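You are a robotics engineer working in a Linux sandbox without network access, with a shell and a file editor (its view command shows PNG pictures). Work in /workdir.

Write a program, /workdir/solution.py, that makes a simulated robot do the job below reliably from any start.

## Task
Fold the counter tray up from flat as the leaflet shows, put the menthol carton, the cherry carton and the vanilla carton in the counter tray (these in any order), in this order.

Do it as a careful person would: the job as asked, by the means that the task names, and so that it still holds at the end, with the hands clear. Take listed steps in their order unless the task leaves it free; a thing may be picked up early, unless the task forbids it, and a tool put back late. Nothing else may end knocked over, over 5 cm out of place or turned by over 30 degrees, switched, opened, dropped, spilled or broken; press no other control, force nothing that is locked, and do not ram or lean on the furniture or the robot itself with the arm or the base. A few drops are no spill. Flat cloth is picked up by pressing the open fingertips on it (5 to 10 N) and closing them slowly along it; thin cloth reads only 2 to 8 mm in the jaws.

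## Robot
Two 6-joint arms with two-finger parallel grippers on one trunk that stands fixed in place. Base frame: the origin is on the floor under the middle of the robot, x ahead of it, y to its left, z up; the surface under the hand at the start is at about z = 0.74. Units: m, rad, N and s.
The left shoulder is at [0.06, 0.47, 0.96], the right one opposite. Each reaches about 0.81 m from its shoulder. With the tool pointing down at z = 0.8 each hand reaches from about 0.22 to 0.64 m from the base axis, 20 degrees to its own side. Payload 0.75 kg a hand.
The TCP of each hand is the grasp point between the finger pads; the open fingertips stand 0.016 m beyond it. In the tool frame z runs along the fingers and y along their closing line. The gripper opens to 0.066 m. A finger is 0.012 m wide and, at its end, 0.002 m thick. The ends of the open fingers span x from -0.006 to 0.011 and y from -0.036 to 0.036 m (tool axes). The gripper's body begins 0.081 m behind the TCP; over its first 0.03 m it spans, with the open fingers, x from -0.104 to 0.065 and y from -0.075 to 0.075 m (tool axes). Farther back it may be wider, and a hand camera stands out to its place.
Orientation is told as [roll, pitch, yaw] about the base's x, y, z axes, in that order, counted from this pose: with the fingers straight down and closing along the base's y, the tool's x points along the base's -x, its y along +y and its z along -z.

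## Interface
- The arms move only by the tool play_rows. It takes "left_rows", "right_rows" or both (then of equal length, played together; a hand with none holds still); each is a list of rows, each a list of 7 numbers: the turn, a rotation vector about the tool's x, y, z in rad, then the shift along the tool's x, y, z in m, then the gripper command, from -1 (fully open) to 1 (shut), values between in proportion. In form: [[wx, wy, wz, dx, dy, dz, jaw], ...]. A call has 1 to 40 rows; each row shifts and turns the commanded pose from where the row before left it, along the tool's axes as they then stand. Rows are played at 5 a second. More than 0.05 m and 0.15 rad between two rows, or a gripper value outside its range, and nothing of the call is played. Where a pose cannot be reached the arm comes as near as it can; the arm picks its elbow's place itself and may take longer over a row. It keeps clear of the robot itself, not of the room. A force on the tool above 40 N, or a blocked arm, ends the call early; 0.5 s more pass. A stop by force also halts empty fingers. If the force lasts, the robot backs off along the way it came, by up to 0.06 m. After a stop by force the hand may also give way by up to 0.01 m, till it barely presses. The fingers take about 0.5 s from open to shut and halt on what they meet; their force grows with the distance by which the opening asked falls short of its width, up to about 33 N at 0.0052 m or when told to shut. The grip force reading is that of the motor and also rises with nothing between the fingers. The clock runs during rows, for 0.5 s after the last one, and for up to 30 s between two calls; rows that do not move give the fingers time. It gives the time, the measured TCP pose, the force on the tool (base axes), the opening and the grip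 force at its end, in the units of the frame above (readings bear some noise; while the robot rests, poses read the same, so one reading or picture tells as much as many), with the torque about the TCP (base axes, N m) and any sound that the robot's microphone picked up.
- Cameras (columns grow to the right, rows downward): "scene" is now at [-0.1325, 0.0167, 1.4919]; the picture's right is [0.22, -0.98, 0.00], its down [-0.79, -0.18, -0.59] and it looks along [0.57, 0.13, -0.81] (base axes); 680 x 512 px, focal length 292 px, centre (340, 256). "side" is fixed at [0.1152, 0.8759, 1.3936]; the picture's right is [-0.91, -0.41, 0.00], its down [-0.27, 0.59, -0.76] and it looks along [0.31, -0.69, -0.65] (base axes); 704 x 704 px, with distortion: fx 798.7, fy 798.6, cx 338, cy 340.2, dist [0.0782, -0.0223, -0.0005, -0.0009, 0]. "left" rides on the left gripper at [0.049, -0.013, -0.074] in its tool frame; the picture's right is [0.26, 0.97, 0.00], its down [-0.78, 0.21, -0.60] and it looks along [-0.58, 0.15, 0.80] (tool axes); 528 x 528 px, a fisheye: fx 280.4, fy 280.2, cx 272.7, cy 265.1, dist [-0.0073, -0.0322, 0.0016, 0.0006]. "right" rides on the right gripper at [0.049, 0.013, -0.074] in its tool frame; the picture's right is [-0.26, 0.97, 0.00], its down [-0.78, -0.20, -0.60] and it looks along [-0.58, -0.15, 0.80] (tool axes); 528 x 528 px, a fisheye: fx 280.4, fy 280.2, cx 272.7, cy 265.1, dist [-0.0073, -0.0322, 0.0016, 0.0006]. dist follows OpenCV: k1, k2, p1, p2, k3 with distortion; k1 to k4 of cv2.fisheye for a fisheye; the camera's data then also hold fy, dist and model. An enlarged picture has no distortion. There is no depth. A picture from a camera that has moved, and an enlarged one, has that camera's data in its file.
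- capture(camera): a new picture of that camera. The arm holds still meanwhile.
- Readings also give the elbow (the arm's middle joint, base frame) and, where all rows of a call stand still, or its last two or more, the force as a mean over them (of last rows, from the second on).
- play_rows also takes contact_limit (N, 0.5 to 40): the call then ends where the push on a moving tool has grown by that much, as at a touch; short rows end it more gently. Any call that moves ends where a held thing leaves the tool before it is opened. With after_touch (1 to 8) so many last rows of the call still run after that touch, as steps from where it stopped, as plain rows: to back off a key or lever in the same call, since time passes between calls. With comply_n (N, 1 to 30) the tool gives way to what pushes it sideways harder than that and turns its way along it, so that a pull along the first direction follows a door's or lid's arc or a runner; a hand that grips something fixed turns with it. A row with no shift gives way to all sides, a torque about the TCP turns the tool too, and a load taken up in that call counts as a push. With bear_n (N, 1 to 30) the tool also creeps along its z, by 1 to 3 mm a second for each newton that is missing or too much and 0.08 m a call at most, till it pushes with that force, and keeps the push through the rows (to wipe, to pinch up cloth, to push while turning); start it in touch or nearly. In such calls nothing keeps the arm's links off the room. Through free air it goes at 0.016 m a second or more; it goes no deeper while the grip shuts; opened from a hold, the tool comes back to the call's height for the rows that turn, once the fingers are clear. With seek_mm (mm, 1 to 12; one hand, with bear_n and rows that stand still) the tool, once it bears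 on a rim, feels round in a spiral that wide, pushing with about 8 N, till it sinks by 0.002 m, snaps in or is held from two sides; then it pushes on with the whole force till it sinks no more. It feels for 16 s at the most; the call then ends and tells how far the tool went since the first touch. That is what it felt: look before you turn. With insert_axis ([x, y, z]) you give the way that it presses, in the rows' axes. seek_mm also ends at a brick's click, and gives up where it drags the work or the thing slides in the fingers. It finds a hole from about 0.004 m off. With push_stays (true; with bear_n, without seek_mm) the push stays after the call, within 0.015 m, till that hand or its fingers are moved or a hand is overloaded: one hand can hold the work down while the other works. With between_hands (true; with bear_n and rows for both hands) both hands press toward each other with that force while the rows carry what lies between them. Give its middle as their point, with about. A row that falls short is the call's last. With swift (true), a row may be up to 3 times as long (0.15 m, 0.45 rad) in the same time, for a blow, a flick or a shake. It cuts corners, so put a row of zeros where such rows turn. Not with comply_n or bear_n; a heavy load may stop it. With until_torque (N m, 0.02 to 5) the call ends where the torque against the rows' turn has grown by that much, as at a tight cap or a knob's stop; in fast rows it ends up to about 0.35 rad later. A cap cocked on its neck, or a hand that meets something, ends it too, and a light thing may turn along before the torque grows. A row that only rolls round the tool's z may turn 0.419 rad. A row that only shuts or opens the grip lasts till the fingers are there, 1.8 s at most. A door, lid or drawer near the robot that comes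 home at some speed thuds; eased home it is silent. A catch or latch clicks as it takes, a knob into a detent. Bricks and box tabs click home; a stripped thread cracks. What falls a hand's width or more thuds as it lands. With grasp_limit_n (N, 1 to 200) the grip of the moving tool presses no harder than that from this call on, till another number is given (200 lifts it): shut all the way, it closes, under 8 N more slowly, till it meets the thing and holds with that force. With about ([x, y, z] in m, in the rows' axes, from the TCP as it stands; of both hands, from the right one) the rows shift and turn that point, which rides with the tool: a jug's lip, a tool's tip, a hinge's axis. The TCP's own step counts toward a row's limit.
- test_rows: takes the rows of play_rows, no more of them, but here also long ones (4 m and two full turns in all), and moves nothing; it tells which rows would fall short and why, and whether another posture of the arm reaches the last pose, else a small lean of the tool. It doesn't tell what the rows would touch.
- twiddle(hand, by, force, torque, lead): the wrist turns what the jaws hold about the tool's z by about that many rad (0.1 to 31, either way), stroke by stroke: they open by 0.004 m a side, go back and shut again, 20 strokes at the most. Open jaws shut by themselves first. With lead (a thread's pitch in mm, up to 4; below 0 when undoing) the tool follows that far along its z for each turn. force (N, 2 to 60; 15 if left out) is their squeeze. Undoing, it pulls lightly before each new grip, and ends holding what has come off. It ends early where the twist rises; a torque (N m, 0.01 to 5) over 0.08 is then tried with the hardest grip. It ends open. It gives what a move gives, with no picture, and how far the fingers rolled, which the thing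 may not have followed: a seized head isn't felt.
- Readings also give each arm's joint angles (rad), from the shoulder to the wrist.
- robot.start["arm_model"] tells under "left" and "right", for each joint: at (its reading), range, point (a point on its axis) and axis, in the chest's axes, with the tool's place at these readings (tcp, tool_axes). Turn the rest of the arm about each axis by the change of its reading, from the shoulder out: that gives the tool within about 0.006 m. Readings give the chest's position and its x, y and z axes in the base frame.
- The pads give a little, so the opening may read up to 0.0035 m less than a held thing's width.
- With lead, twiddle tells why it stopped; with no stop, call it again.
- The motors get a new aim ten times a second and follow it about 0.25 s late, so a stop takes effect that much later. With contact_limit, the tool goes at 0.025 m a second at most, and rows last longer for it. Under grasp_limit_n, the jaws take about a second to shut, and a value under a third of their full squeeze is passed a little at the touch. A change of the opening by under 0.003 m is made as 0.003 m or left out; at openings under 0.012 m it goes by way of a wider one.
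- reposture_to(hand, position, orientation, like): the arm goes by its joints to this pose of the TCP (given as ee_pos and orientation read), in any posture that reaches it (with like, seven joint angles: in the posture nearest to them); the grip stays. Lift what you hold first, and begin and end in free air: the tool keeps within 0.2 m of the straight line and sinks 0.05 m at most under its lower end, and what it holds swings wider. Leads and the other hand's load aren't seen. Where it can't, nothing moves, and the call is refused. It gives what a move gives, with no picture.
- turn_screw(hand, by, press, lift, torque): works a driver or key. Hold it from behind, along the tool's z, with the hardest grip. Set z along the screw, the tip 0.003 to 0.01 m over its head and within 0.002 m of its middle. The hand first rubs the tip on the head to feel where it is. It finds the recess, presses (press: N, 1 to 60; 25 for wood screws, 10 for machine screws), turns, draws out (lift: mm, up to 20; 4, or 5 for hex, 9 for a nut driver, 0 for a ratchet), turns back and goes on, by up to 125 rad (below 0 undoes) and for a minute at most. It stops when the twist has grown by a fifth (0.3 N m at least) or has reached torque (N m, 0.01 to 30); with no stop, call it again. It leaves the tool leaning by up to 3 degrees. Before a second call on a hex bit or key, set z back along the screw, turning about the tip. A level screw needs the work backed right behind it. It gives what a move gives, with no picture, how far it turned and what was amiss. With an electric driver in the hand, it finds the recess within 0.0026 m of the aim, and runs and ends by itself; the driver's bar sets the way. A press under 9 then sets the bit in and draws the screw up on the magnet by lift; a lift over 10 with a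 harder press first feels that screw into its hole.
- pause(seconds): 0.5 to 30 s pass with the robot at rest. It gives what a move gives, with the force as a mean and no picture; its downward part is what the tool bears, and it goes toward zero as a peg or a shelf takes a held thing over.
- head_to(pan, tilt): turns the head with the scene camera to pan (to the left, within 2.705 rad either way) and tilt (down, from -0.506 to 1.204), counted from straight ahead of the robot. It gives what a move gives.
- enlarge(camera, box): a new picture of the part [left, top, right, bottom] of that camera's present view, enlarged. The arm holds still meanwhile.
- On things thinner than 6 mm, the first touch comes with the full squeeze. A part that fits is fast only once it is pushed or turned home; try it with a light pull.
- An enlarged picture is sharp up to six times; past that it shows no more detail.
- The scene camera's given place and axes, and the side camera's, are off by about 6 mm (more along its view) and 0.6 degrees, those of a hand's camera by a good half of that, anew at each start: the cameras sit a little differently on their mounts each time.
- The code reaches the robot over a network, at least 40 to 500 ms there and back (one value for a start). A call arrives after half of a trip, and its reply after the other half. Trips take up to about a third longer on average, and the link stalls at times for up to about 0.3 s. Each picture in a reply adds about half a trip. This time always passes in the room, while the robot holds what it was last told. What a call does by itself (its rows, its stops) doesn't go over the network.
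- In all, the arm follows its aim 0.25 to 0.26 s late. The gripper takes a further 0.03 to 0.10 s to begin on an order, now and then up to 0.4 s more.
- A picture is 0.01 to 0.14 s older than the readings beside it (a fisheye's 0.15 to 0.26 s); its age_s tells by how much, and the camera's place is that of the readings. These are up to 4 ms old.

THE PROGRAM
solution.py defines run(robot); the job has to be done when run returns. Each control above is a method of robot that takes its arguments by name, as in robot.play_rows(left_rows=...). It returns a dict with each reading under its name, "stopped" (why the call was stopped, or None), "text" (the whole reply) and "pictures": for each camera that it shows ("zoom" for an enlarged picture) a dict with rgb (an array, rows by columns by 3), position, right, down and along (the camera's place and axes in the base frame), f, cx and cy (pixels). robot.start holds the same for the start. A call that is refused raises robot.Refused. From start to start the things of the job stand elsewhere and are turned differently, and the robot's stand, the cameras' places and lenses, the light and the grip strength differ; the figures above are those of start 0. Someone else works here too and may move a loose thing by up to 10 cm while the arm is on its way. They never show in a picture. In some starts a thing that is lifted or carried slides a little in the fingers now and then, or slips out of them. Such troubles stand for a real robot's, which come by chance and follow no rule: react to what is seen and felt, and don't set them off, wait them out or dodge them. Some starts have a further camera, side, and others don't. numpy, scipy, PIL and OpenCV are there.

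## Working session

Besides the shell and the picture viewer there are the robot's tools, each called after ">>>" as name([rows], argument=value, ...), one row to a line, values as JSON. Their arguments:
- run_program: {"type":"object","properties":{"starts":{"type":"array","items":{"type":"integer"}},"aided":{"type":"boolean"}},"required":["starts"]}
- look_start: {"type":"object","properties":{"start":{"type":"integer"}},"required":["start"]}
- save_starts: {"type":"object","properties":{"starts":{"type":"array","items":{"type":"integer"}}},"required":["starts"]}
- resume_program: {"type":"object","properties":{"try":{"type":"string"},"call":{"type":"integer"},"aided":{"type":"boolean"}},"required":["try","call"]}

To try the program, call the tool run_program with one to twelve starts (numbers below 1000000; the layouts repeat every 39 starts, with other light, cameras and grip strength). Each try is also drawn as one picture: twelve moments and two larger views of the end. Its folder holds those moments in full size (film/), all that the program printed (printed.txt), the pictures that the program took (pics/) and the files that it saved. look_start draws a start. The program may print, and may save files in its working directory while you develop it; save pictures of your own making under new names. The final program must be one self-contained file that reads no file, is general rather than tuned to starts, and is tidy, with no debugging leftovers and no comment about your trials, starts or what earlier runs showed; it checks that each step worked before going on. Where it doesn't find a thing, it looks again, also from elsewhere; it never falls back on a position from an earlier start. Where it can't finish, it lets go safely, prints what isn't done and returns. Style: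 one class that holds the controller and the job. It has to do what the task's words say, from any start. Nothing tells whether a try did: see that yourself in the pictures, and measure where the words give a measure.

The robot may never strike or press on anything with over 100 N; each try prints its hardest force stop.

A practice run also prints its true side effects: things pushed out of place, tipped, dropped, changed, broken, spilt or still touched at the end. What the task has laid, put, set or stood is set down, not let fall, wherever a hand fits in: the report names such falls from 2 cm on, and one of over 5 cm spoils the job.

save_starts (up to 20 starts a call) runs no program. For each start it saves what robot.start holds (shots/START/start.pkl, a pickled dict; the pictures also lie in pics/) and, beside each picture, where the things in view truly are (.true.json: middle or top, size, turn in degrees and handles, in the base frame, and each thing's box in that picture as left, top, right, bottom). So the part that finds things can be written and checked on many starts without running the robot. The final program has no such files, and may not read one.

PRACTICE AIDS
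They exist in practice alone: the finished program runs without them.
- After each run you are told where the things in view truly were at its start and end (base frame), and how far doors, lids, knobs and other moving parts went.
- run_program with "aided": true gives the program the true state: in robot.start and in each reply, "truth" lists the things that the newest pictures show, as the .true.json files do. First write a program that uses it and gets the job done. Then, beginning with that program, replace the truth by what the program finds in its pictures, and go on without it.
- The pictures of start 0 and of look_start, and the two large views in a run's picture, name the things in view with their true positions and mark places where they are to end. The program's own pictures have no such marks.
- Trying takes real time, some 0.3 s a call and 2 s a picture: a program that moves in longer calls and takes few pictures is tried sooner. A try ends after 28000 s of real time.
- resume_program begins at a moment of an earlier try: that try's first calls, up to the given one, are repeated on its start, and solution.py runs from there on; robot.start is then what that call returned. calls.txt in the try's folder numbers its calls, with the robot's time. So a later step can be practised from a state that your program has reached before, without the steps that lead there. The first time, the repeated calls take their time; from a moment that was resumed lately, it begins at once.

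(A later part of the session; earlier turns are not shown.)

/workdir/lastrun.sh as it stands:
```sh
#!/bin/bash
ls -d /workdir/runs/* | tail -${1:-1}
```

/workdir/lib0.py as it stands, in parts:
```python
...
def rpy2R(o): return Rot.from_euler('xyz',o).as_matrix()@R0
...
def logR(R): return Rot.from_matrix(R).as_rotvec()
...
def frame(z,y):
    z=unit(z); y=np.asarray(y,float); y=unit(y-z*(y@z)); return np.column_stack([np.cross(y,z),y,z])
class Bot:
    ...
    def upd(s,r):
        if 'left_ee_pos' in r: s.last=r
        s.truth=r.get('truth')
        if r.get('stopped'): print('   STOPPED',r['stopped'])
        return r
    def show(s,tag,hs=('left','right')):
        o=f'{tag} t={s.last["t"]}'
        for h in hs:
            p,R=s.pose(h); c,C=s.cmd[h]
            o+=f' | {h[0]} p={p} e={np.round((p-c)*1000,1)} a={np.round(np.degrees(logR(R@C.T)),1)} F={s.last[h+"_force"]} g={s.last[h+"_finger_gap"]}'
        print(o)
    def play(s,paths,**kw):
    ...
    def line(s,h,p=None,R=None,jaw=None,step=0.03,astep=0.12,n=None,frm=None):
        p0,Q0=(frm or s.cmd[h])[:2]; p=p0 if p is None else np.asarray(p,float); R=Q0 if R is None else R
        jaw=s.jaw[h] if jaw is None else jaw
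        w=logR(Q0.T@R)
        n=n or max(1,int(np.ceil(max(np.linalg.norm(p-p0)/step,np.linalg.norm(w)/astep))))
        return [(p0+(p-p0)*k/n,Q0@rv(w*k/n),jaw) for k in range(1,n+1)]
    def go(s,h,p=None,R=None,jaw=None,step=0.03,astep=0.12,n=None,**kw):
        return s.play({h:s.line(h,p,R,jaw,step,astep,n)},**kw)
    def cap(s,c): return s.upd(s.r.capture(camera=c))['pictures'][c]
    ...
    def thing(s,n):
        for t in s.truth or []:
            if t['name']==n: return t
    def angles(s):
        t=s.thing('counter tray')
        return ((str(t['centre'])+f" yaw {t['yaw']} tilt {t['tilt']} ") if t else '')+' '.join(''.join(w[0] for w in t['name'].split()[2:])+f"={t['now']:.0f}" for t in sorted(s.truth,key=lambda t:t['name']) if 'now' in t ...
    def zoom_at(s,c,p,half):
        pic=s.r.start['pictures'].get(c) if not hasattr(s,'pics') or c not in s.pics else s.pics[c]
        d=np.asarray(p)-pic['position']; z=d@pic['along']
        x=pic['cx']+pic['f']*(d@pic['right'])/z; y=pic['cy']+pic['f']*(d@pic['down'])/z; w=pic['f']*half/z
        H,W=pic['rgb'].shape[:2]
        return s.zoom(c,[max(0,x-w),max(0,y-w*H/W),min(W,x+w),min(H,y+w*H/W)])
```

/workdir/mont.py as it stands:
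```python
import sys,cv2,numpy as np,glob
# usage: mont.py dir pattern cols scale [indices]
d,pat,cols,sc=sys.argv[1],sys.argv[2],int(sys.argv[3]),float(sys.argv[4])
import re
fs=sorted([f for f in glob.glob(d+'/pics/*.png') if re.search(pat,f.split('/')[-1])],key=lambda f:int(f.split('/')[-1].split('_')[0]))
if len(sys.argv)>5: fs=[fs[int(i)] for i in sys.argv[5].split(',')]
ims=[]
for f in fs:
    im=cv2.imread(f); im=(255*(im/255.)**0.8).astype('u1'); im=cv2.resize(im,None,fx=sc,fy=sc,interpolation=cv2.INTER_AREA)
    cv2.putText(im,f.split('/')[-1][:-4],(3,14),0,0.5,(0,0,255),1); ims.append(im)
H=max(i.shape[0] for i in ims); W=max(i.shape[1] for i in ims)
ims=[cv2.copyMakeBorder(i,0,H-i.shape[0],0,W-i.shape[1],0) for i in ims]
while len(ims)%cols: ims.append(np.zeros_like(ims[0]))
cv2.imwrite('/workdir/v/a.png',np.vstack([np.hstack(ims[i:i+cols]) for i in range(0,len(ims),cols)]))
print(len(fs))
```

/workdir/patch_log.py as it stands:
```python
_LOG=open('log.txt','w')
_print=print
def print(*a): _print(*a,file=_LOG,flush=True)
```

```bash
cd /workdir; d=$(./lastrun.sh); cat $d/log.txt; python3 mont.py $d zoom 4 0.5
```

```text
over t=3.4 | l p=[0.3957 0.173  0.8275] e=[ 0.2 -0.1 22.6] a=[ 0.5 -1.6 -6.7] F=[2.0, -1.3, 3.7] g=0.0 | r p=[ 0.2672 -0.0063  0.8351] e=[ 12.6 -18.8  31.7] a=[-3.2  3.4 11.3] F=[-1.5, -8.2, 0.8] g=0.0
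down t=4.5 | l p=[0.3958 0.1728 0.8098] e=[ 0.3 -0.3 64.9] a=[ 0.4 -1.5 -6.6] F=[0.6, -0.8, 3.7] g=0.0 | r p=[ 0.2675 -0.0076  0.8269] e=[ 12.9 -20.1  79.5] a=[-3.8  3.6 11.2] F=[-3.1, -7.6, 1.6] g=0.0
     [0.397, 0.087, 0.741] yaw 91.0 tilt 0 bw=0 fw=0 lbe=0 liw=0 low=0 lwt=0 rbe=0 rfe=0 riw=0 row=0 rwt=0
v-0.125 t=6.1 | r p=[ 0.2778 -0.004   0.8252] e=[ 13.2 -16.7  77.8] a=[-3.8  3.7 11.2] F=[-2.5, -7.3, 2.5] g=0.0
v-0.12 t=7.2 | r p=[ 0.2817 -0.0004  0.8255] e=[ 12.1 -13.2  78.1] a=[-3.4  3.6 11.3] F=[-3.5, -8.4, 1.5] g=0.0
v-0.115 t=8.3 | r p=[ 0.2875 -0.0012  0.8242] e=[ 12.9 -14.1  76.8] a=[-3.8  3.7 11.2] F=[-2.5, -8.1, 1.8] g=0.0
v-0.11 t=9.4 | r p=[0.2911 0.0016 0.8234] e=[ 11.5 -11.3  76. ] a=[-3.5  3.6 11.2] F=[-2.2, -8.4, 1.3] g=0.0
v-0.106 t=10.3 | r p=[0.2942 0.0018 0.823 ] e=[ 10.6 -11.2  75.6] a=[-3.7  3.6 11.2] F=[-3.3, -8.4, 2.2] g=0.0
     [0.397, 0.087, 0.741] yaw 91.0 tilt 0 bw=0 fw=0 lbe=0 liw=0 low=0 lwt=0 rbe=0 rfe=0 riw=0 row=0 rwt=0
z0 t=12.3 | r p=[0.297  0.0023 0.8247] e=[ 11.4 -10.7  71.3] a=[-3.8  3.8 11.3] F=[-1.7, -7.1, 0.2] g=0.0
     [0.397, 0.087, 0.741] yaw 91.0 tilt 0 bw=0 fw=0 lbe=0 liw=0 low=0 lwt=0 rbe=0 rfe=0 riw=0 row=0 rwt=0
z0.005 t=13.8 | r p=[0.2979 0.002  0.8263] e=[ 12.3 -11.   67.9] a=[-4.1  4.1 11.3] F=[-0.9, -4.9, -1.1] g=0.0
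     [0.397, 0.087, 0.741] yaw 91.0 tilt 0 bw=0 fw=0 lbe=0 liw=0 low=0 lwt=0 rbe=0 rfe=0 riw=0 row=0 rwt=0
z0.01 t=15.2 | r p=[0.2975 0.0012 0.8264] e=[ 11.9 -11.8  63. ] a=[-4.4  4.2 11.3] F=[-1.7, -4.3, -1.6] g=0.0
     [0.397, 0.087, 0.741] yaw 91.0 tilt 0 bw=0 fw=0 lbe=0 liw=0 low=0 lwt=0 rbe=0 rfe=0 riw=0 row=0 rwt=0
z0.015 t=16.7 | r p=[0.2976 0.0003 0.8274] e=[ 12.  -12.7  59. ] a=[-5.   4.4 11.3] F=[-0.5, -2.8, -3.2] g=0.0
     [0.397, 0.087, 0.741] yaw 91.0 tilt 0 bw=0 fw=0 lbe=0 liw=0 low=0 lwt=0 rbe=0 rfe=0 riw=0 row=0 rwt=0
a30 t=18.1 | r p=[0.3067 0.0032 0.8357] e=[ 12.8 -10.   62.3] a=[-4.6  4.2 11.4] F=[-1.4, -3.6, -2.3] g=0.0
     [0.397, 0.087, 0.741] yaw 91.0 tilt 0 bw=0 fw=0 lbe=0 liw=0 low=0 lwt=0 rbe=0 rfe=0 riw=0 row=0 rwt=0
a45 t=19.8 | r p=[0.313  0.0063 0.8437] e=[12.7 -7.  62. ] a=[-4.4  4.2 11.3] F=[-0.8, -5.4, -2.6] g=0.0
     [0.397, 0.087, 0.741] yaw 91.0 tilt 0 bw=0 fw=0 lbe=0 liw=0 low=0 lwt=0 rbe=0 rfe=0 riw=0 row=0 rwt=0
a60 t=21.4 | r p=[0.3221 0.0092 0.854 ] e=[13.5 -4.2 65.9] a=[-4.1  4.1 11.3] F=[-3.0, -6.6, -1.5] g=0.0
     [0.397, 0.087, 0.741] yaw 91.0 tilt 0 bw=0 fw=0 lbe=0 liw=0 low=0 lwt=0 rbe=0 rfe=0 riw=0 row=0 rwt=0
a75 t=23.0 | r p=[0.3315 0.0124 0.8631] e=[13.3 -1.2 71. ] a=[-3.6  3.9 11.4] F=[-3.5, -9.2, -0.2] g=0.0
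     [0.397, 0.087, 0.741] yaw 91.0 tilt 0 bw=0 fw=0 lbe=0 liw=0 low=0 lwt=0 rbe=0 rfe=0 riw=0 row=0 rwt=0
a90 t=24.6 | r p=[0.3408 0.015  0.8654] e=[12.2  1.2 72. ] a=[-3.4  3.7 11.3] F=[-4.0, -8.8, 0.2] g=0.0
     [0.397, 0.087, 0.741] yaw 91.0 tilt 0 bw=0 fw=0 lbe=0 liw=0 low=0 lwt=0 rbe=0 rfe=0 riw=0 row=0 rwt=0
     [0.397, 0.087, 0.741] yaw 91.0 tilt 0 bw=0 fw=0 lbe=0 liw=0 low=0 lwt=0 rbe=0 rfe=0 riw=0 row=0 rwt=0
[0.397, 0.087, 0.741] yaw 91.0 tilt 0 bw=0 fw=0 lbe=0 liw=0 low=0 lwt=0 rbe=0 rfe=0 riw=0 row=0 rwt=0
[0.397, 0.087, 0.741] yaw 91.0 tilt 0 bw=0 fw=0 lbe=0 liw=0 low=0 lwt=0 rbe=0 rfe=0 riw=0 row=0 rwt=0
[0.397, 0.087, 0.741] yaw 91.0 tilt 0 bw=0 fw=0 lbe=0 liw=0 low=0 lwt=0 rbe=0 rfe=0 riw=0 row=0 rwt=0
a105 t=47.9 | r p=[0.3514 0.0177 0.8634] e=[12.5  3.7 71.3] a=[-3.4  3.8 11.4] F=[-4.1, -10.2, 0.7] g=0.0
     [0.397, 0.087, 0.741] yaw 91.0 tilt 0 bw=0 fw=0 lbe=0 liw=0 low=0 lwt=0 rbe=0 rfe=0 riw=0 row=0 rwt=0
rel [0.397, 0.087, 0.741] yaw 91.0 tilt 0 bw=0 fw=0 lbe=0 liw=0 low=0 lwt=0 rbe=0 rfe=0 riw=0 row=0 rwt=0
rel [0.397, 0.087, 0.741] yaw 91.0 tilt 0 bw=0 fw=0 lbe=0 liw=0 low=0 lwt=0 rbe=0 rfe=0 riw=0 row=0 rwt=0
a120 t=59.4 | r p=[0.3607 0.0188 0.8592] e=[12.2  4.7 71.1] a=[-3.4  3.8 11.4] F=[-4.3, -9.2, -0.1] g=0.0
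     [0.397, 0.087, 0.741] yaw 91.0 tilt 0 bw=0 fw=0 lbe=0 lfe=0 low=0 lwt=0 rbe=0 rfe=0 riw=0 row=0 rwt=0
rel [0.397, 0.087, 0.741] yaw 91.0 tilt 0 bw=0 fw=0 lbe=0 liw=0 low=0 lwt=0 rbe=0 rfe=0 riw=0 row=0 rwt=0
rel [0.397, 0.087, 0.741] yaw 91.0 tilt 0 bw=0 fw=0 lbe=0 liw=0 low=0 lwt=0 rbe=0 rfe=0 riw=0 row=0 rwt=0
a135 t=71.7 | r p=[0.368  0.0219 0.8525] e=[11.2  7.6 70.8] a=[-3.5  3.8 11.4] F=[-4.4, -10.5, 0.7] g=0.0
     [0.397, 0.087, 0.741] yaw 91.0 tilt 0 bw=0 fw=0 lbe=0 lfe=0 low=0 lwt=0 rbe=0 rfe=0 riw=0 row=0 rwt=0
rel [0.397, 0.087, 0.741] yaw 91.0 tilt 0 bw=0 fw=0 lbe=0 liw=0 low=0 lwt=0 rbe=0 rfe=0 riw=0 row=0 rwt=0
rel [0.397, 0.087, 0.741] yaw 91.0 tilt 0 bw=0 fw=0 lbe=0 liw=0 low=0 lwt=0 rbe=0 rfe=0 riw=0 row=0 rwt=0
15
```

View /workdir/v/a.png

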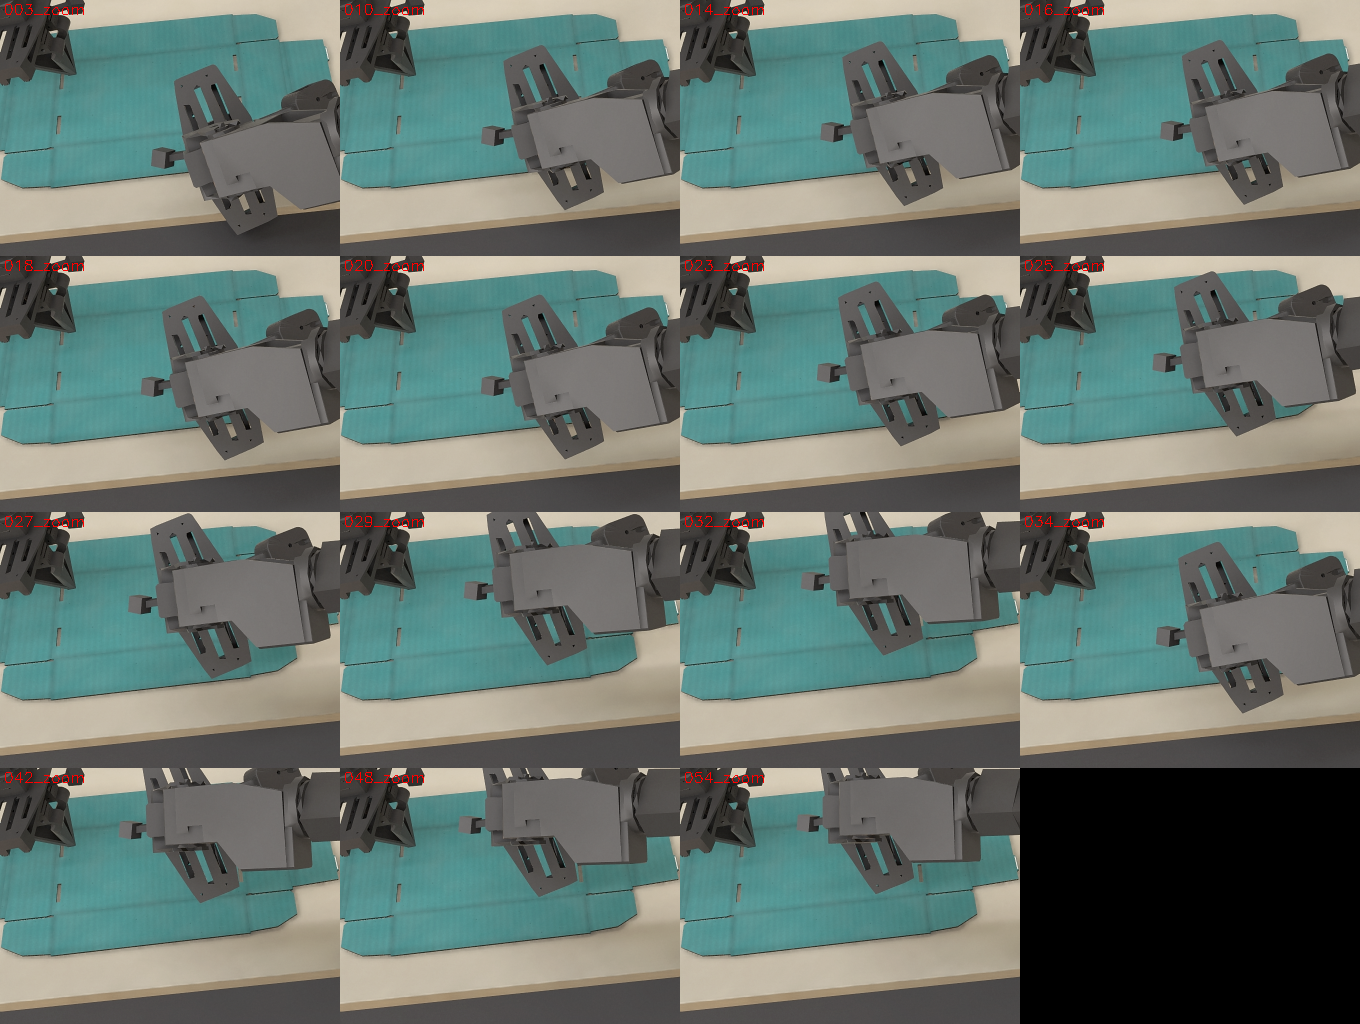

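```bash
cd /workdir; python3 - <<'E'
s=open('lib0.py').read()
s=s.replace("""        if r.get('stopped'): print('   STOPPED',r['stopped'])
""","""        for l in r['text'].split('\\n'):
            if not l.startswith(('t:','left_','right_','chest','head pan','left joints allow','right joints allow','taken','stops so far')) and 'times; it has' not in l: print('   >>',l)
""")
open('lib0.py','w').write(s)
E
cat > e4.py <<'E'
TIP=np.array([0.002,0,0.016])
def run(robot):
    b=Bot(robot)
    t=b.thing('counter tray'); C=np.array(t['centre']); C[2]=0.74; a=np.radians(t['yaw'])
    U=np.array([np.cos(a),np.sin(a),0]); U=U*np.sign(U[1]); Z=np.array([0,0,1.]); V=np.cross(U,Z)
    W=lambda u,v,z:C+u*U+v*V+z*Z
    s,c=np.sin(np.radians(15)),np.cos(np.radians(15))
    RL=frame(-c*Z-s*U,-V)
    s,c=np.sin(np.radians(33)),np.cos(np.radians(33))
    RR=frame(-c*Z+s*V,V)
    tcp=lambda p,R:p-R@TIP
    b.go('right',[0.35,-0.35,1.0])
    b.go('left',tcp(W(0.08,0.0,0.05),RL),RL,1); b.show('l')
    b.go('left',tcp(W(0.08,0.0,0.01),RL),RL,1); b.show('l')
    def test(h,p,R):
        p0,R0_=b.cmd[h]
        r=robot.test_rows(**{h+'_rows':[[*map(float,logR(R0_.T@R)),*map(float,R0_.T@(p-p0)),1]]})
        return r['text']
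    for u in [-0.2,-0.15,-0.1,-0.07,-0.04]:
        print(u,test('right',tcp(W(u,-0.135,0.0),RR),RR))
    D=frame(-Z,V)
    for u in [-0.2,-0.15,-0.1,-0.07,-0.04,0]:
        print('vert',u,test('right',tcp(W(u,0,0.0),D),D))
    b.go('left',[0.35,0.45,1.0]);
    for x in [0.3,0.27,0.24,0.21,0.18,0.15]:
        print('alone tilt',x,test('right',tcp(np.array([x,-0.05,0.74]),RR),RR))
        print('alone vert',x,test('right',tcp(np.array([x,-0.05,0.74]),D),D))
E
cat patch_log.py lib0.py e4.py > solution.py
```

```text
(no output)
```

>>> run_program(starts=[3], aided=true)

```text
start 3: the program ran to its end; ended at 15 s after 27 calls; force stops 0; side effects: none; picture: runs/007_start3/film.png
truly, at the start (base frame, m): counter tray middle [0.397, 0.087, 0.741], turned 91.0 degrees; menthol carton middle [0.468, 0.365, 0.762], turned -32.0 degrees; counter tray inside top [0.393, 0.087, 0.743], turned 91.0 degrees; cherry carton middle [0.533, -0.284, 0.762], turned 166.0 degrees; vanilla carton middle [0.426, -0.271, 0.762], turned -174.0 degrees; counter tray left inner wall middle [0.4, -0.114, 0.741], turned to 0.0 degrees (shut 90.0, open 0.0); counter tray left back ear middle [0.312, -0.054, 0.741], turned to 0.0 degrees (shut 90.0, open 0.0); counter tray left wall top middle [0.4, -0.085, 0.741], turned to 0.0 degrees (shut 90.0, open 0.0); counter tray left outer wall middle [0.399, -0.055, 0.741], turned to 0.0 degrees (shut 90.0, open 0.0); counter tray right outer wall middle [0.394, 0.23, 0.741], turned to 0.0 degrees (shut 90.0, open 0.0); counter tray right wall top middle [0.393, 0.26, 0.741], turned to 0.0 degrees (shut 90.0, open 0.0); counter tray right back ear middle [0.307, 0.225, 0.741], turned to 0.0 degrees (shut 90.0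, open 0.0); counter tray right inner wall middle [0.393, 0.289, 0.741], turned to 0.0 degrees (shut 90.0, open 0.0); counter tray right front ear middle [0.481, 0.228, 0.741], turned to 0.0 degrees (shut 90.0, open 0.0); counter tray left front ear middle [0.486, -0.051, 0.741], turned to 0.0 degrees (shut 90.0, open 0.0); counter tray back wall middle [0.308, 0.086, 0.741], turned to 0.0 degrees (shut 90.0, open 0.0)
truly, at the end (base frame, m): counter tray middle [0.397, 0.087, 0.741], turned 91.0 degrees; menthol carton middle [0.468, 0.365, 0.762], turned -32.0 degrees; counter tray inside top [0.393, 0.087, 0.743], turned 91.0 degrees; cherry carton middle [0.533, -0.284, 0.762], turned 166.0 degrees; vanilla carton middle [0.426, -0.271, 0.762], turned -174.0 degrees; counter tray right inner wall middle [0.393, 0.289, 0.741], turned to 0.0 degrees (shut 90.0, open 0.0); counter tray right wall top middle [0.393, 0.26, 0.741], turned to 0.0 degrees (shut 90.0, open 0.0); counter tray right outer wall middle [0.394, 0.23, 0.741], turned to 0.0 degrees (shut 90.0, open 0.0); counter tray right back ear middle [0.307, 0.225, 0.741], turned to 0.0 degrees (shut 90.0, open 0.0); counter tray left inner wall middle [0.4, -0.114, 0.741], turned to 0.0 degrees (shut 90.0, open 0.0); counter tray right front ear middle [0.481, 0.228, 0.741], turned to 0.0 degrees (shut 90.0, open 0.0); counter tray left wall top middle [0.4, -0.085, 0.741], turned to 0.0 degrees (shut 90.0, open 0.0); counter tray left outer wall middle [0.399, -0.055, 0.741], turned to 0.0 degrees (shut 90.0, open 0.0); counter tray left back ear middle [0.312, -0.054, 0.741], turned to 0.0 degrees (shut 90.0, open 0.0); counter tray left front ear middle [0.486, -0.051, 0.741], turned to 0.0 degrees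 (shut 90.0, open 0.0); counter tray back wall middle [0.308, 0.086, 0.741], turned to 0.0 degrees (shut 90.0, open 0.0)
truly, parts that move: counter tray left inner wall turns from 90 (shut) to 0 (open) degrees: 0 at the start, 0 to 0 on the way, 0 at the end; counter tray left back ear turns from 90 (shut) to 0 (open) degrees: 0 at the start, 0 to 0 on the way, 0 at the end; counter tray left wall top turns from 90 (shut) to 0 (open) degrees: 0 at the start, 0 to 0 on the way, 0 at the end; counter tray left outer wall turns from 90 (shut) to 0 (open) degrees: 0 at the start, 0 to 0 on the way, 0 at the end; counter tray right outer wall turns from 90 (shut) to 0 (open) degrees: 0 at the start, 0 to 0 on the way, 0 at the end; counter tray right wall top turns from 90 (shut) to 0 (open) degrees: 0 at the start, 0 to 0 on the way, 0 at the end; counter tray right back ear turns from 90 (shut) to 0 (open) degrees: 0 at the start, 0 to 0 on the way, 0 at the end; counter tray right inner wall turns from 90 (shut) to 0 (open) degrees: 0 at the start, 0 to 0 on the way, 0 at the end
```

```bash
cd /workdir; d=$(./lastrun.sh); cat $d/log.txt
```

```text
l t=5.9 | l p=[0.3956 0.1699 0.813 ] e=[ 0.1 -3.2  8.1] a=[-0.6 -0.6 -0.3] F=[1.7, -1.1, 2.3] g=0.0 | r p=[ 0.3526 -0.3477  0.9979] e=[ 2.6  2.3 -2.1] a=[ 0.2  1.1 -0.1] F=[6.0, 2.6, 1.4] g=0.0661
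l t=7.0 | l p=[0.3976 0.1701 0.7719] e=[ 2.1 -3.   7. ] a=[-0.4 -0.6 -0.2] F=[1.2, -1.1, 2.7] g=0.0 | r p=[ 0.3526 -0.3477  0.9979] e=[ 2.6  2.3 -2.1] a=[ 0.2  1.1 -0.1] F=[5.5, 3.3, 0.4] g=0.0661
-0.2 right hand would fall short: row 1 (row 1: joint 6 at its end (1 is at the shoulder); short by 0.081 m and 0.367 rad; no clear posture reaches the last pose from here; it does with the tool turned by [-0.017, 0.524, 0.017] rad about the base axes)
-0.15 right hand would fall short: row 1 (row 1: joint 6 at its end (1 is at the shoulder); short by 0.083 m and 0.349 rad; no clear posture reaches the last pose from here; it does with the tool turned by [-0.017, 0.524, 0.017] rad about the base axes)
-0.1 right hand would fall short: row 1 (row 1: joint 6 at its end (1 is at the shoulder); short by 0.083 m and 0.314 rad; no clear posture reaches the last pose from here; it does with the tool turned by [-0.017, 0.524, 0.017] rad about the base axes)
-0.07 right hand would fall short: row 1 (row 1: the arm would meet the robot's body; short by 0.086 m and 0.314 rad; no clear posture reaches the last pose from here; it does with the tool turned by [-0.017, 0.524, 0.017] rad about the base axes)
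-0.04 right hand would fall short: row 1 (row 1: the arm would meet the robot's body; short by 0.09 m and 0.314 rad; no clear posture reaches the last pose from here; it does with the tool turned by [-0.017, 0.524, 0.017] rad about the base axes)
vert -0.2 every row is in reach
vert -0.15 every row is in reach
vert -0.1 every row is in reach
vert -0.07 every row is in reach
vert -0.04 right hand would fall short: row 1 (row 1: joint 2 at its end (1 is at the shoulder); short by 0.02 m and 0.07 rad; no clear posture reaches the last pose from here; it does with the tool turned by [0.524, 0.0, 0.0] rad about the base axes)
vert 0 right hand would fall short: row 1 (row 1: joint 2 at its end (1 is at the shoulder); short by 0.061 m and 0.192 rad; no clear posture reaches the last pose from here; it does with the tool turned by [0.384, -0.367, 0.0] rad about the base axes)
alone tilt 0.3 right hand would fall short: row 1 (row 1: joint 6 at its end (1 is at the shoulder); short by 0.07 m and 0.314 rad; another posture of the arm reaches the last pose)
alone vert 0.3 every row is in reach
alone tilt 0.27 right hand would fall short: row 1 (row 1: joint 6 at its end (1 is at the shoulder); short by 0.082 m and 0.332 rad; no clear posture reaches the last pose from here; it does with the tool turned by [-0.017, 0.524, 0.017] rad about the base axes)
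alone vert 0.27 every row is in reach
alone tilt 0.24 right hand would fall short: row 1 (row 1: joint 6 at its end (1 is at the shoulder); short by 0.091 m and 0.367 rad; no clear posture reaches the last pose from here)
alone vert 0.24 every row is in reach
alone tilt 0.21 right hand would fall short: row 1 (row 1: the arm would meet the robot's body; short by 0.117 m and 0.454 rad; no clear posture reaches the last pose from here)
alone vert 0.21 right hand would fall short: row 1 (row 1: the arm would meet the robot's body; short by 0.065 m and 0.244 rad; no clear posture reaches the last pose from here)
alone tilt 0.18 right hand would fall short: row 1 (row 1: the arm would meet the robot's body; short by 0.138 m and 0.541 rad; no clear posture reaches the last pose from here)
alone vert 0.18 right hand would fall short: row 1 (row 1: the arm would meet the robot's body; short by 0.106 m and 0.384 rad; no clear posture reaches the last pose from here)
alone tilt 0.15 right hand would fall short: row 1 (row 1: the arm would meet the robot's body; short by 0.16 m and 0.611 rad; no clear posture reaches the last pose from here)
alone vert 0.15 right hand would fall short: row 1 (row 1: the arm would meet the robot's body; short by 0.14 m and 0.489 rad; no clear posture reaches the last pose from here)
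```

```bash
cd /workdir; cat > kin.py <<'E'
def Rx(a): c,s=np.cos(a),np.sin(a); return np.array([[1,0,0],[0,c,-s],[0,s,c]])
def Ry(a): c,s=np.cos(a),np.sin(a); return np.array([[c,0,s],[0,1,0],[-s,0,c]])
def Rz(a): c,s=np.cos(a),np.sin(a); return np.array([[c,-s,0],[s,c,0],[0,0,1]])
SG={'left':-1,'right':1}
L1=np.hypot(0.3,0.06); A1=np.arctan2(0.06,0.3); L2=0.3; L3=0.2
PERM=np.array([[0,0,1],[0,1,0],[-1,0,0.]])
QLO=np.array([-3.054,-1.815,0.035,-3.054,-1.83,-3.054]); QHI=np.array([3.054,1.2217,3.107,3.054,2.199,3.054])
def shoulder(h): return np.array([0.06,-0.47*SG[h],0.96])
def fk(h,q):
    s=SG[h]; A=Rz(s*q[0]); e=shoulder(h)+A@Ry(q[1]+A1)@[0,0,L1]; F=A@Ry(q[1]+q[2]-np.pi/2); w=e+F[:,0]*L2
    R=F@Rx(s*q[3])@Ry(q[4])@Rx(s*q[5])@PERM
    return w+L3*R[:,2],R,e,w
def ik(h,p,R):
    s=SG[h]; w=p-L3*R[:,2]-shoulder(h); az=np.arctan2(w[1],w[0]); r=np.hypot(w[0],w[1]); d=np.hypot(r,w[2])
    if d>L1+L2-1e-4: return None
    el=np.arctan2(w[2],r); q2=np.pi/2-el-np.arccos((L1**2+d*d-L2**2)/(2*L1*d))-A1
    pit=-el+np.arccos((L2**2+d*d-L1**2)/(2*L2*d))
    G=(Rz(az)@Ry(pit)).T@R@PERM.T
    return np.array([s*az,q2,pit-q2+np.pi/2,s*np.arctan2(G[1,0],-G[2,0]),np.arccos(np.clip(G[0,0],-1,1)),s*np.arctan2(G[0,1],G[0,2])])
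def q6(q7): return np.delete(np.array(q7),2)
E
python3 - <<'E'
exec(open('lib0.py').read()); exec(open('kin.py').read())
import pickle
for s in range(3):
    d=pickle.load(open(f'shots/{s}/start.pkl','rb'))
    for h in SG:
        q=q6(d['arm_model'][h]['at']); p,R,e,w=fk(h,q)
        print(p-d[h+'_ee_pos'],logR(R@rpy2R(d[h+'_orientation']).T), ik(h,p,R)-q)
E
cat > e5.py <<'E'
def run(robot):
    b=Bot(robot)
    t=b.thing('counter tray'); C=np.array(t['centre']); C[2]=0.74; a=np.radians(t['yaw'])
    U=np.array([np.cos(a),np.sin(a),0]); U=U*np.sign(U[1]); Z=np.array([0,0,1.]); V=np.cross(U,Z)
    W=lambda u,v,z:C+u*U+v*V+z*Z
    s,c=np.sin(np.radians(15)),np.cos(np.radians(15))
    RL=frame(-c*Z-s*U,-V)
    s,c=np.sin(np.radians(10)),np.cos(np.radians(10))
    RR=frame(-c*Z+s*V+0.1*U,V)
    TL=np.array([0.002,0,0.016]); TR=np.array([0.002,-0.033,0.016])
    tl=lambda p:p-RL@TL; tr=lambda p:p-RR@TR
    u=-0.07
    print(ik('right',tr(W(u,-0.135,0.0)),RR))
    b.play({'left':b.line('left',tl(W(0.085,0.0,0.05)),RL,1),'right':b.line('right',tr(W(u,-0.135,0.05)),RR,-1)})
    b.show('over')
    b.play({'left':b.line('left',tl(W(0.085,0.0,-0.010)),step=0.01),'right':b.line('right',tr(W(u,-0.135,-0.007)),step=0.01)})
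    b.show('down')
    def look():
        b.zoom_at('side',W(-0.03,-0.06,0.02),0.15); print('    ',b.angles())
    look()
    for v in [-0.125,-0.12,-0.115,-0.11,-0.106]:
        b.go('right',tr(W(u,v,-0.007)),step=0.004); b.show(f'v{v}',['right'])
    look(); b.cap('right')
    for z in [0,0.005,0.01,0.015]:
        b.go('right',tr(W(u,-0.104,z)),step=0.003); b.show(f'z{z}',['right']); look()
    for ang in [30,45,60,75,90]:
        r=0.04; A=np.radians(ang)
        b.go('right',tr(W(u,-0.061-r*np.cos(A),r*np.sin(A))),step=0.005); b.show(f'a{ang}',['right']); look()
    b.go('right',tr(W(u,-0.10,0.04)),step=0.01); look()
    for i in range(3):
        b.upd(robot.pause(seconds=5)); print(b.angles())
    for ang in [105,120,135]:
        r=0.04; A=np.radians(ang)
        b.go('right',tr(W(u,-0.061-r*np.cos(A),r*np.sin(A))),step=0.005); b.show(f'a{ang}',['right']); look()
        b.go('right',tr(W(u,-0.09,0.04)),step=0.01); print('rel',b.angles())
        b.upd(robot.pause(seconds=5)); print('rel',b.angles())
E
cat patch_log.py lib0.py kin.py e5.py > solution.py
```

```text
[ 0.0001 -0.0003 -0.0003] [ 0.0002  0.0001 -0.0008] [ 0. -0. -0.  0.  0. -0.]
[ 0.0002  0.0003 -0.0004] [-0.0003  0.0007  0.0015] [ 0. -0.  0.  0. -0.  0.]
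[ 0.0003 -0.0007 -0.0003] [ 0.0006  0.0008 -0.0004] [ 0. -0.  0.  0. -0.  0.]
[ 0.0001 -0.0001 -0.0005] [ 0.0004  0.0007 -0.0003] [ 0.  0.  0. -0. -0.  0.]
[-0.0001 -0.0004 -0.0004] [ 0.0002  0.0004 -0.0007] [ 0. -0.  0. -0.  0.  0.]
[ 0.0003  0.0003 -0.0002] [0.0001 0.002  0.0004] [ 0.  0.  0. -0. -0.  0.]
```

>>> run_program(starts=[3], aided=true)

```text
start 3: the program ran to its end; ended at 77 s after 45 calls; force stops 0; side effects: ct tray is still touched; picture: runs/008_start3/film.png
truly, at the start (base frame, m): counter tray middle [0.397, 0.087, 0.741], turned 91.0 degrees; menthol carton middle [0.468, 0.365, 0.762], turned -32.0 degrees; counter tray inside top [0.393, 0.087, 0.743], turned 91.0 degrees; cherry carton middle [0.533, -0.284, 0.762], turned 166.0 degrees; vanilla carton middle [0.426, -0.271, 0.762], turned -174.0 degrees; counter tray left inner wall middle [0.4, -0.114, 0.741], turned to 0.0 degrees (shut 90.0, open 0.0); counter tray left back ear middle [0.312, -0.054, 0.741], turned to 0.0 degrees (shut 90.0, open 0.0); counter tray left wall top middle [0.4, -0.085, 0.741], turned to 0.0 degrees (shut 90.0, open 0.0); counter tray left outer wall middle [0.399, -0.055, 0.741], turned to 0.0 degrees (shut 90.0, open 0.0); counter tray right outer wall middle [0.394, 0.23, 0.741], turned to 0.0 degrees (shut 90.0, open 0.0); counter tray right wall top middle [0.393, 0.26, 0.741], turned to 0.0 degrees (shut 90.0, open 0.0); counter tray right back ear middle [0.307, 0.225, 0.741], turned to 0.0 degrees (shut 90.0, open 0.0); counter tray right inner wall middle [0.393, 0.289, 0.741], turned to 0.0 degrees (shut 90.0, open 0.0); counter tray right front ear middle [0.481, 0.228, 0.741], turned to 0.0 degrees (shut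 90.0, open 0.0); counter tray left front ear middle [0.486, -0.051, 0.741], turned to 0.0 degrees (shut 90.0, open 0.0); counter tray back wall middle [0.308, 0.086, 0.741], turned to 0.0 degrees (shut 90.0, open 0.0)
truly, at the end (base frame, m): counter tray middle [0.405, 0.084, 0.741], turned 94.0 degrees; menthol carton middle [0.468, 0.365, 0.762], turned -32.0 degrees; counter tray inside top [0.401, 0.084, 0.743], turned 94.0 degrees; cherry carton middle [0.533, -0.284, 0.762], turned 166.0 degrees; vanilla carton middle [0.426, -0.271, 0.762], turned -174.0 degrees; counter tray right outer wall middle [0.395, 0.227, 0.742], turned to 0.0 degrees (shut 90.0, open 0.0); counter tray back wall middle [0.317, 0.079, 0.742], turned to 0.5 degrees (shut 90.0, open 0.0); counter tray right wall top middle [0.393, 0.256, 0.742], turned to -0.0 degrees (shut 90.0, open 0.0); counter tray left back ear middle [0.327, -0.06, 0.742], turned to 0.0 degrees (shut 90.0, open 0.0); counter tray right front ear middle [0.482, 0.229, 0.742], turned to 0.0 degrees (shut 90.0, open 0.0); counter tray right back ear middle [0.309, 0.218, 0.742], turned to 0.0 degrees (shut 90.0, open 0.0); counter tray right inner wall middle [0.392, 0.286, 0.742], turned to -0.0 degrees (shut 90.0, open 0.0); counter tray left outer wall middle [0.414, -0.058, 0.742], turned to 0.1 degrees (shut 90.0, open 0.0); counter tray front wall middle [0.493, 0.09, 0.742], turned to 0.0 degrees (shut 90.0, open 0.0); counter tray left wall top middle [0.416, -0.088, 0.742], turned to -0.0 degrees (shut 90.0, open 0.0); counter tray left inner wall middle [0.418, -0.117, 0.742], turned to -0.0 degrees (shut 90.0, open 0.0)
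truly, parts that move: counter tray left inner wall turns from 90 (shut) to 0 (open) degrees: 0 at the start, 0 to 0 on the way, -0 at the end; counter tray left back ear turns from 90 (shut) to 0 (open) degrees: 0 at the start, 0 to 0 on the way, 0 at the end; counter tray left wall top turns from 90 (shut) to 0 (open) degrees: 0 at the start, 0 to 0 on the way, -0 at the end; counter tray left outer wall turns from 90 (shut) to 0 (open) degrees: 0 at the start, 0 to 0.2 on the way, 0.1 at the end; counter tray right outer wall turns from 90 (shut) to 0 (open) degrees: 0 at the start, 0 to 0 on the way, 0 at the end; counter tray right wall top turns from 90 (shut) to 0 (open) degrees: 0 at the start, 0 to 0 on the way, -0 at the end; counter tray right back ear turns from 90 (shut) to 0 (open) degrees: 0 at the start, 0 to 0 on the way, 0 at the end; counter tray right inner wall turns from 90 (shut) to 0 (open) degrees: 0 at the start, 0 to 0 on the way, -0 at the end
```

```bash
cd /workdir; d=$(./lastrun.sh); cat $d/log.txt | sed -E 's/ [a-z]{2,3}=-?0\b//g'; python3 mont.py $d zoom 4 0.5
```

```text
[ 1.1632  0.7902  1.3886 -0.1621  0.8057  2.8285]
over t=3.5 | l p=[0.3986 0.1753 0.812 ] e=[ 3.2 -2.8  7.1] a=[-0.3 -0.9 -0.7] F=[2.1, -1.3, 3.5] g=0.0 | r p=[0.2919 0.008  0.8158] e=[-1.1 -3.   4.7] a=[-0.2  0.1 -0.1] F=[-3.4, -7.7, 1.3] g=0.0661
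down t=5.6 | l p=[0.3996 0.173  0.7587] e=[ 4.2 -5.1 13.8] a=[-0.9 -0.9 -0.3] F=[-4.7, 4.0, 15.9] g=0.0 | r p=[0.2951 0.012  0.7663] e=[ 2.1  1.  12.2] a=[ 0.3 -0.2  0.2] F=[-5.6, -10.6, 13.8] g=0.0661
     [0.398, 0.086, 0.741] yaw 91.0 tilt 0
v-0.125 t=7.2 | r p=[0.2961 0.0143 0.7662] e=[-6.9  3.1 12.1] a=[-0.   0.   1.5] F=[-14.3, -20.1, 17.6] g=0.0661
v-0.12 t=8.4 | r p=[0.299  0.0167 0.7663] e=[-9.   5.4 12.2] a=[0.2 0.2 1.4] F=[-13.0, -15.8, 15.2] g=0.0661
v-0.115 t=9.5 | r p=[0.3022 0.0181 0.7664] e=[-10.8   6.7  12.3] a=[0.4 0.2 1.3] F=[-14.0, -15.1, 13.9] g=0.0661
v-0.11 t=10.6 | r p=[0.3054 0.0194 0.7662] e=[-12.6   7.9  12.1] a=[0.5 0.3 1.3] F=[-15.0, -15.9, 15.5] g=0.0661
v-0.106 t=11.5 | r p=[0.3085 0.0203 0.7665] e=[-13.5   8.8  12.4] a=[0.7 0.3 1.1] F=[-14.2, -13.3, 14.0] g=0.0661
     [0.398, 0.085, 0.741] yaw 91.0 tilt 0
z0 t=13.5 | r p=[0.3166 0.0175 0.7666] e=[-7.4  5.9  5.5] a=[0.7 0.3 0.2] F=[-6.8, -5.8, 4.0] g=0.0661
     [0.4, 0.085, 0.741] yaw 92.0 tilt 0
z0.005 t=14.9 | r p=[0.32   0.0143 0.7664] e=[-4.   2.7  0.3] a=[ 0.2  0.3 -0.1] F=[-6.0, -1.3, 3.0] g=0.0661
     [0.402, 0.085, 0.741] yaw 93.0 tilt 0
z0.01 t=16.4 | r p=[0.3211 0.0123 0.7663] e=[-2.9  0.7 -4.8] a=[-0.2  0.4 -0.2] F=[-3.7, -1.6, -0.7] g=0.0661
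     [0.403, 0.085, 0.741] yaw 93.0 tilt 0
z0.015 t=17.9 | r p=[0.3214 0.0107 0.7666] e=[-2.6 -0.9 -9.5] a=[-0.5  0.5 -0.2] F=[-0.7, 1.7, -2.1] g=0.0661
     [0.403, 0.085, 0.741] yaw 93.0 tilt 0
a30 t=19.3 | r p=[0.3312 0.0076 0.7714] e=[-1.2 -4.1 -9.7] a=[-1.   0.5 -0.3] F=[-2.7, -3.2, -2.8] g=0.0661
     [0.405, 0.085, 0.741] yaw 94.0 tilt 0
a45 t=20.9 | r p=[0.337  0.0089 0.7785] e=[ -1.8  -2.9 -10.9] a=[-1.   0.4 -0.1] F=[-1.1, -4.2, -2.2] g=0.0661
     [0.405, 0.085, 0.741] yaw 94.0 tilt 0
a60 t=22.6 | r p=[0.3468 0.009  0.7872] e=[-0.2 -3.  -8.6] a=[-0.9  0.4 -0.2] F=[-2.6, -3.8, -2.2] g=0.0661
     [0.405, 0.085, 0.741] yaw 94.0 tilt 0
a75 t=24.2 | r p=[0.356  0.0105 0.7957] e=[-0.7 -1.6 -4.1] a=[-0.4  0.3 -0.2] F=[-4.4, -7.3, 0.1] g=0.0661
     [0.405, 0.085, 0.741] yaw 94.0 tilt 0
a90 t=25.9 | r p=[0.3673 0.013  0.8043] e=[0.3 0.7 3.2] a=[ 0.2 -0.1 -0.1] F=[-6.2, -9.8, 0.8] g=0.0661
     [0.405, 0.085, 0.741] yaw 94.0 tilt 0
     [0.405, 0.085, 0.741] yaw 94.0 tilt 0
[0.405, 0.085, 0.741] yaw 94.0 tilt 0
[0.405, 0.085, 0.741] yaw 94.0 tilt 0
[0.405, 0.085, 0.741] yaw 94.0 tilt 0
a105 t=47.9 | r p=[0.378  0.0131 0.8032] e=[0.6 0.6 3.4] a=[ 0.1 -0.1 -0.1] F=[-7.1, -9.9, 1.5] g=0.0661
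     [0.405, 0.085, 0.741] yaw 94.0 tilt 0
rel [0.405, 0.085, 0.741] yaw 94.0 tilt 0
rel [0.405, 0.085, 0.741] yaw 94.0 tilt 0
a120 t=58.2 | r p=[0.387  0.012  0.7982] e=[-0.  -0.7  2.4] a=[ 0.1 -0.1 -0.1] F=[-7.0, -9.7, 2.8] g=0.0661
     [0.405, 0.084, 0.741] yaw 94.0 tilt 0
rel [0.405, 0.084, 0.741] yaw 94.0 tilt 0
rel [0.405, 0.084, 0.741] yaw 94.0 tilt 0
a135 t=69.1 | r p=[0.395  0.0137 0.7923] e=[-0.3  0.9  2.9] a=[ 0.2 -0.1 -0.1] F=[-6.2, -10.1, 1.2] g=0.0661
     [0.405, 0.084, 0.741] yaw 94.0 tilt 0
rel [0.405, 0.084, 0.741] yaw 94.0 tilt 0
rel [0.405, 0.084, 0.741] yaw 94.0 tilt 0
15
```

View /workdir/v/a.png

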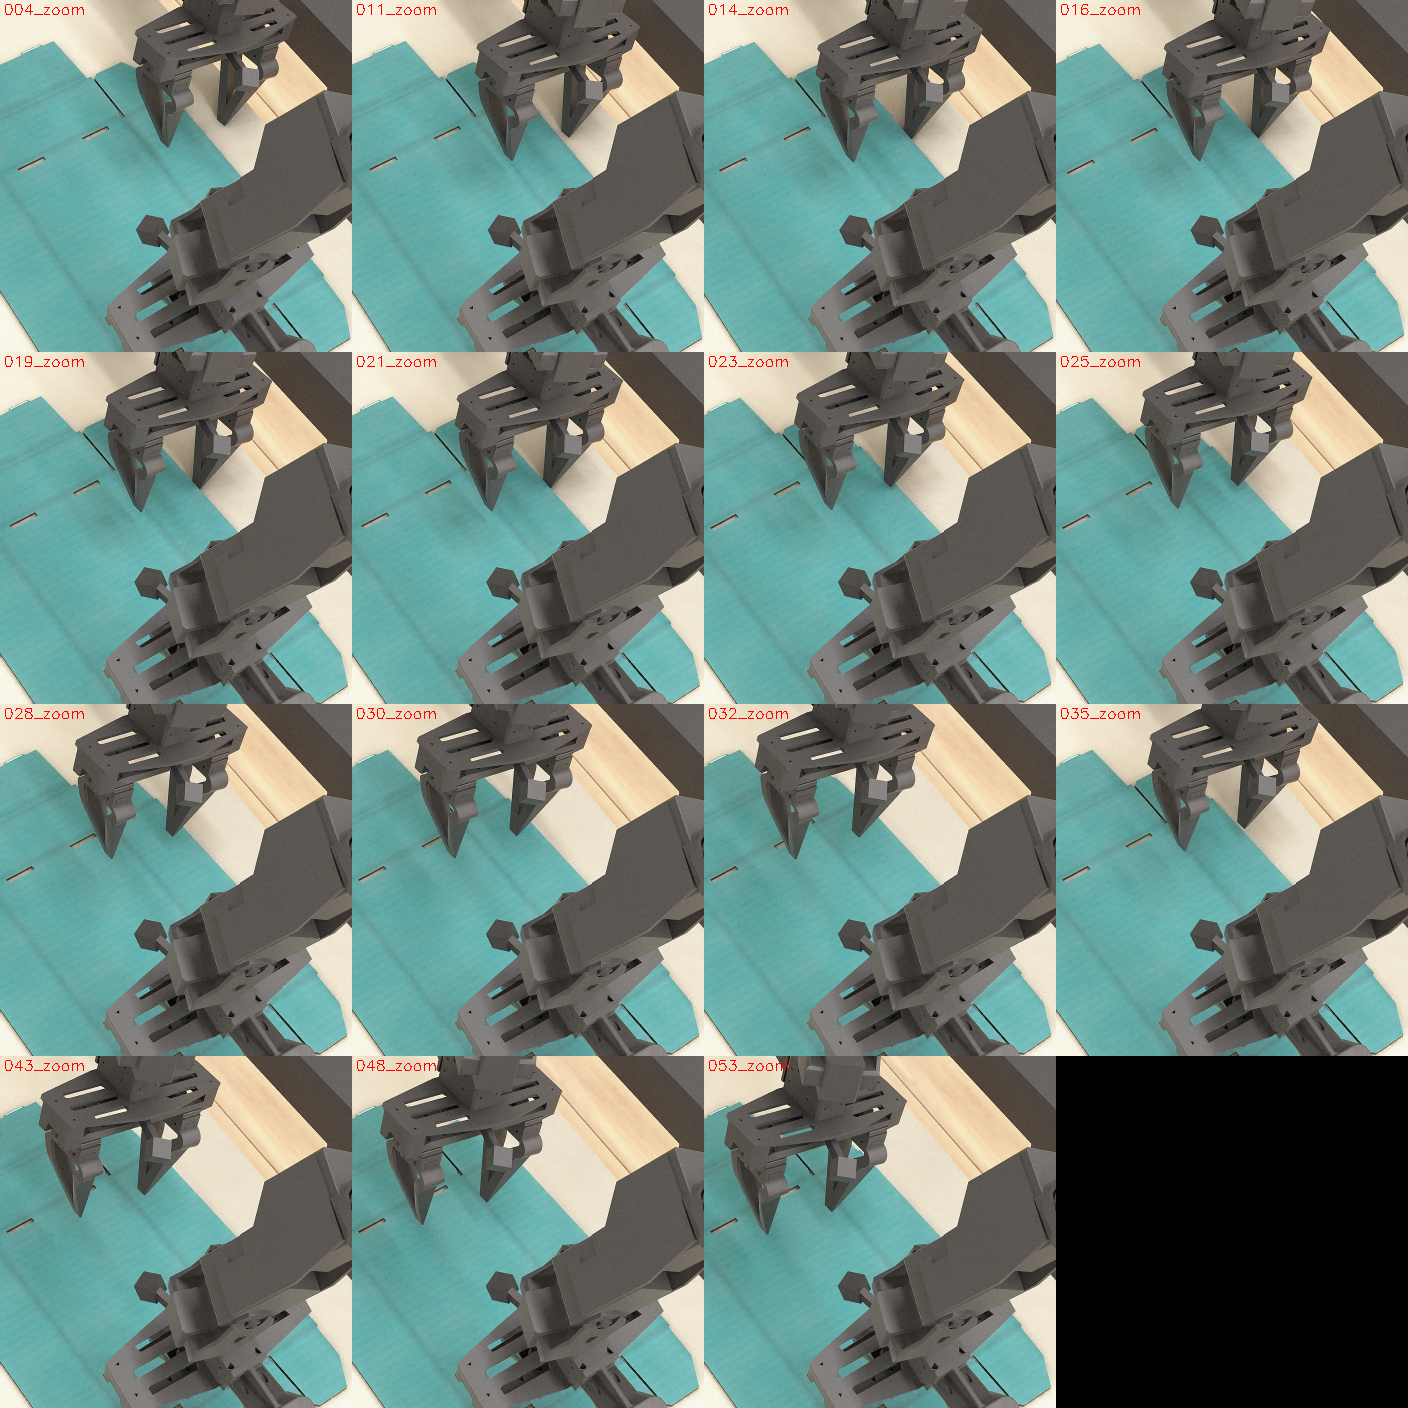

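```bash
cd /workdir; cat > e6.py <<'E'
def run(robot):
    b=Bot(robot)
    t=b.thing('counter tray'); C=np.array(t['centre']); C[2]=0.74; a=np.radians(t['yaw'])
    U=np.array([np.cos(a),np.sin(a),0]); U=U*np.sign(U[1]); Z=np.array([0,0,1.]); V=np.cross(U,Z)
    W=lambda u,v,z:C+u*U+v*V+z*Z
    s,c=np.sin(np.radians(5)),np.cos(np.radians(5))
    RL=frame(-c*Z-s*U,-V)
    s,c=np.sin(np.radians(28)),np.cos(np.radians(28))
    RR=frame(-c*Z+s*U,U)
    TL=np.array([0.002,0,0.016]); TR=np.array([0.002,-0.033,0.016])
    tl=lambda p:p-RL@TL; tr=lambda p:p-RR@TR
    b.play({'left':b.line('left',tl(W(0.085,0.0,0.05)),RL,1),'right':b.line('right',tr(W(-0.245,0,0.05)),RR,-1)})
    b.show('over')
    b.play({'left':b.line('left',tl(W(0.085,0.0,-0.010)),step=0.01),'right':b.line('right',tr(W(-0.245,0,-0.003)),step=0.01)})
    b.show('down')
    def look():
        b.zoom_at('scene',W(-0.17,0,0.03),0.13); print('    ',b.angles())
    look()
    for u in [-0.235,-0.225,-0.22,-0.215]:
        b.go('right',tr(W(u,0,-0.003)),step=0.004); b.show(f'u{u}',['right'])
    look(); b.cap('right')
    for z in [0.003,0.008,0.013,0.02]:
        b.go('right',tr(W(-0.213,0,z)),step=0.003); b.show(f'z{z}',['right']); look()
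    for ang in [30,45,60,75,90]:
        r=0.09; A=np.radians(ang)
        b.go('right',tr(W(-0.116-r*np.cos(A),0,r*np.sin(A))),step=0.005); b.show(f'a{ang}',['right']); look()
    b.go('right',tr(W(-0.2,0,0.09)),step=0.01); look()
    b.go('right',tr(W(-0.27,0,0.09)),step=0.01); look()
    for i in range(3):
        b.upd(robot.pause(seconds=5)); print(b.angles())
E
cat patch_log.py lib0.py kin.py e6.py > solution.py
```

```text
(no output)
```

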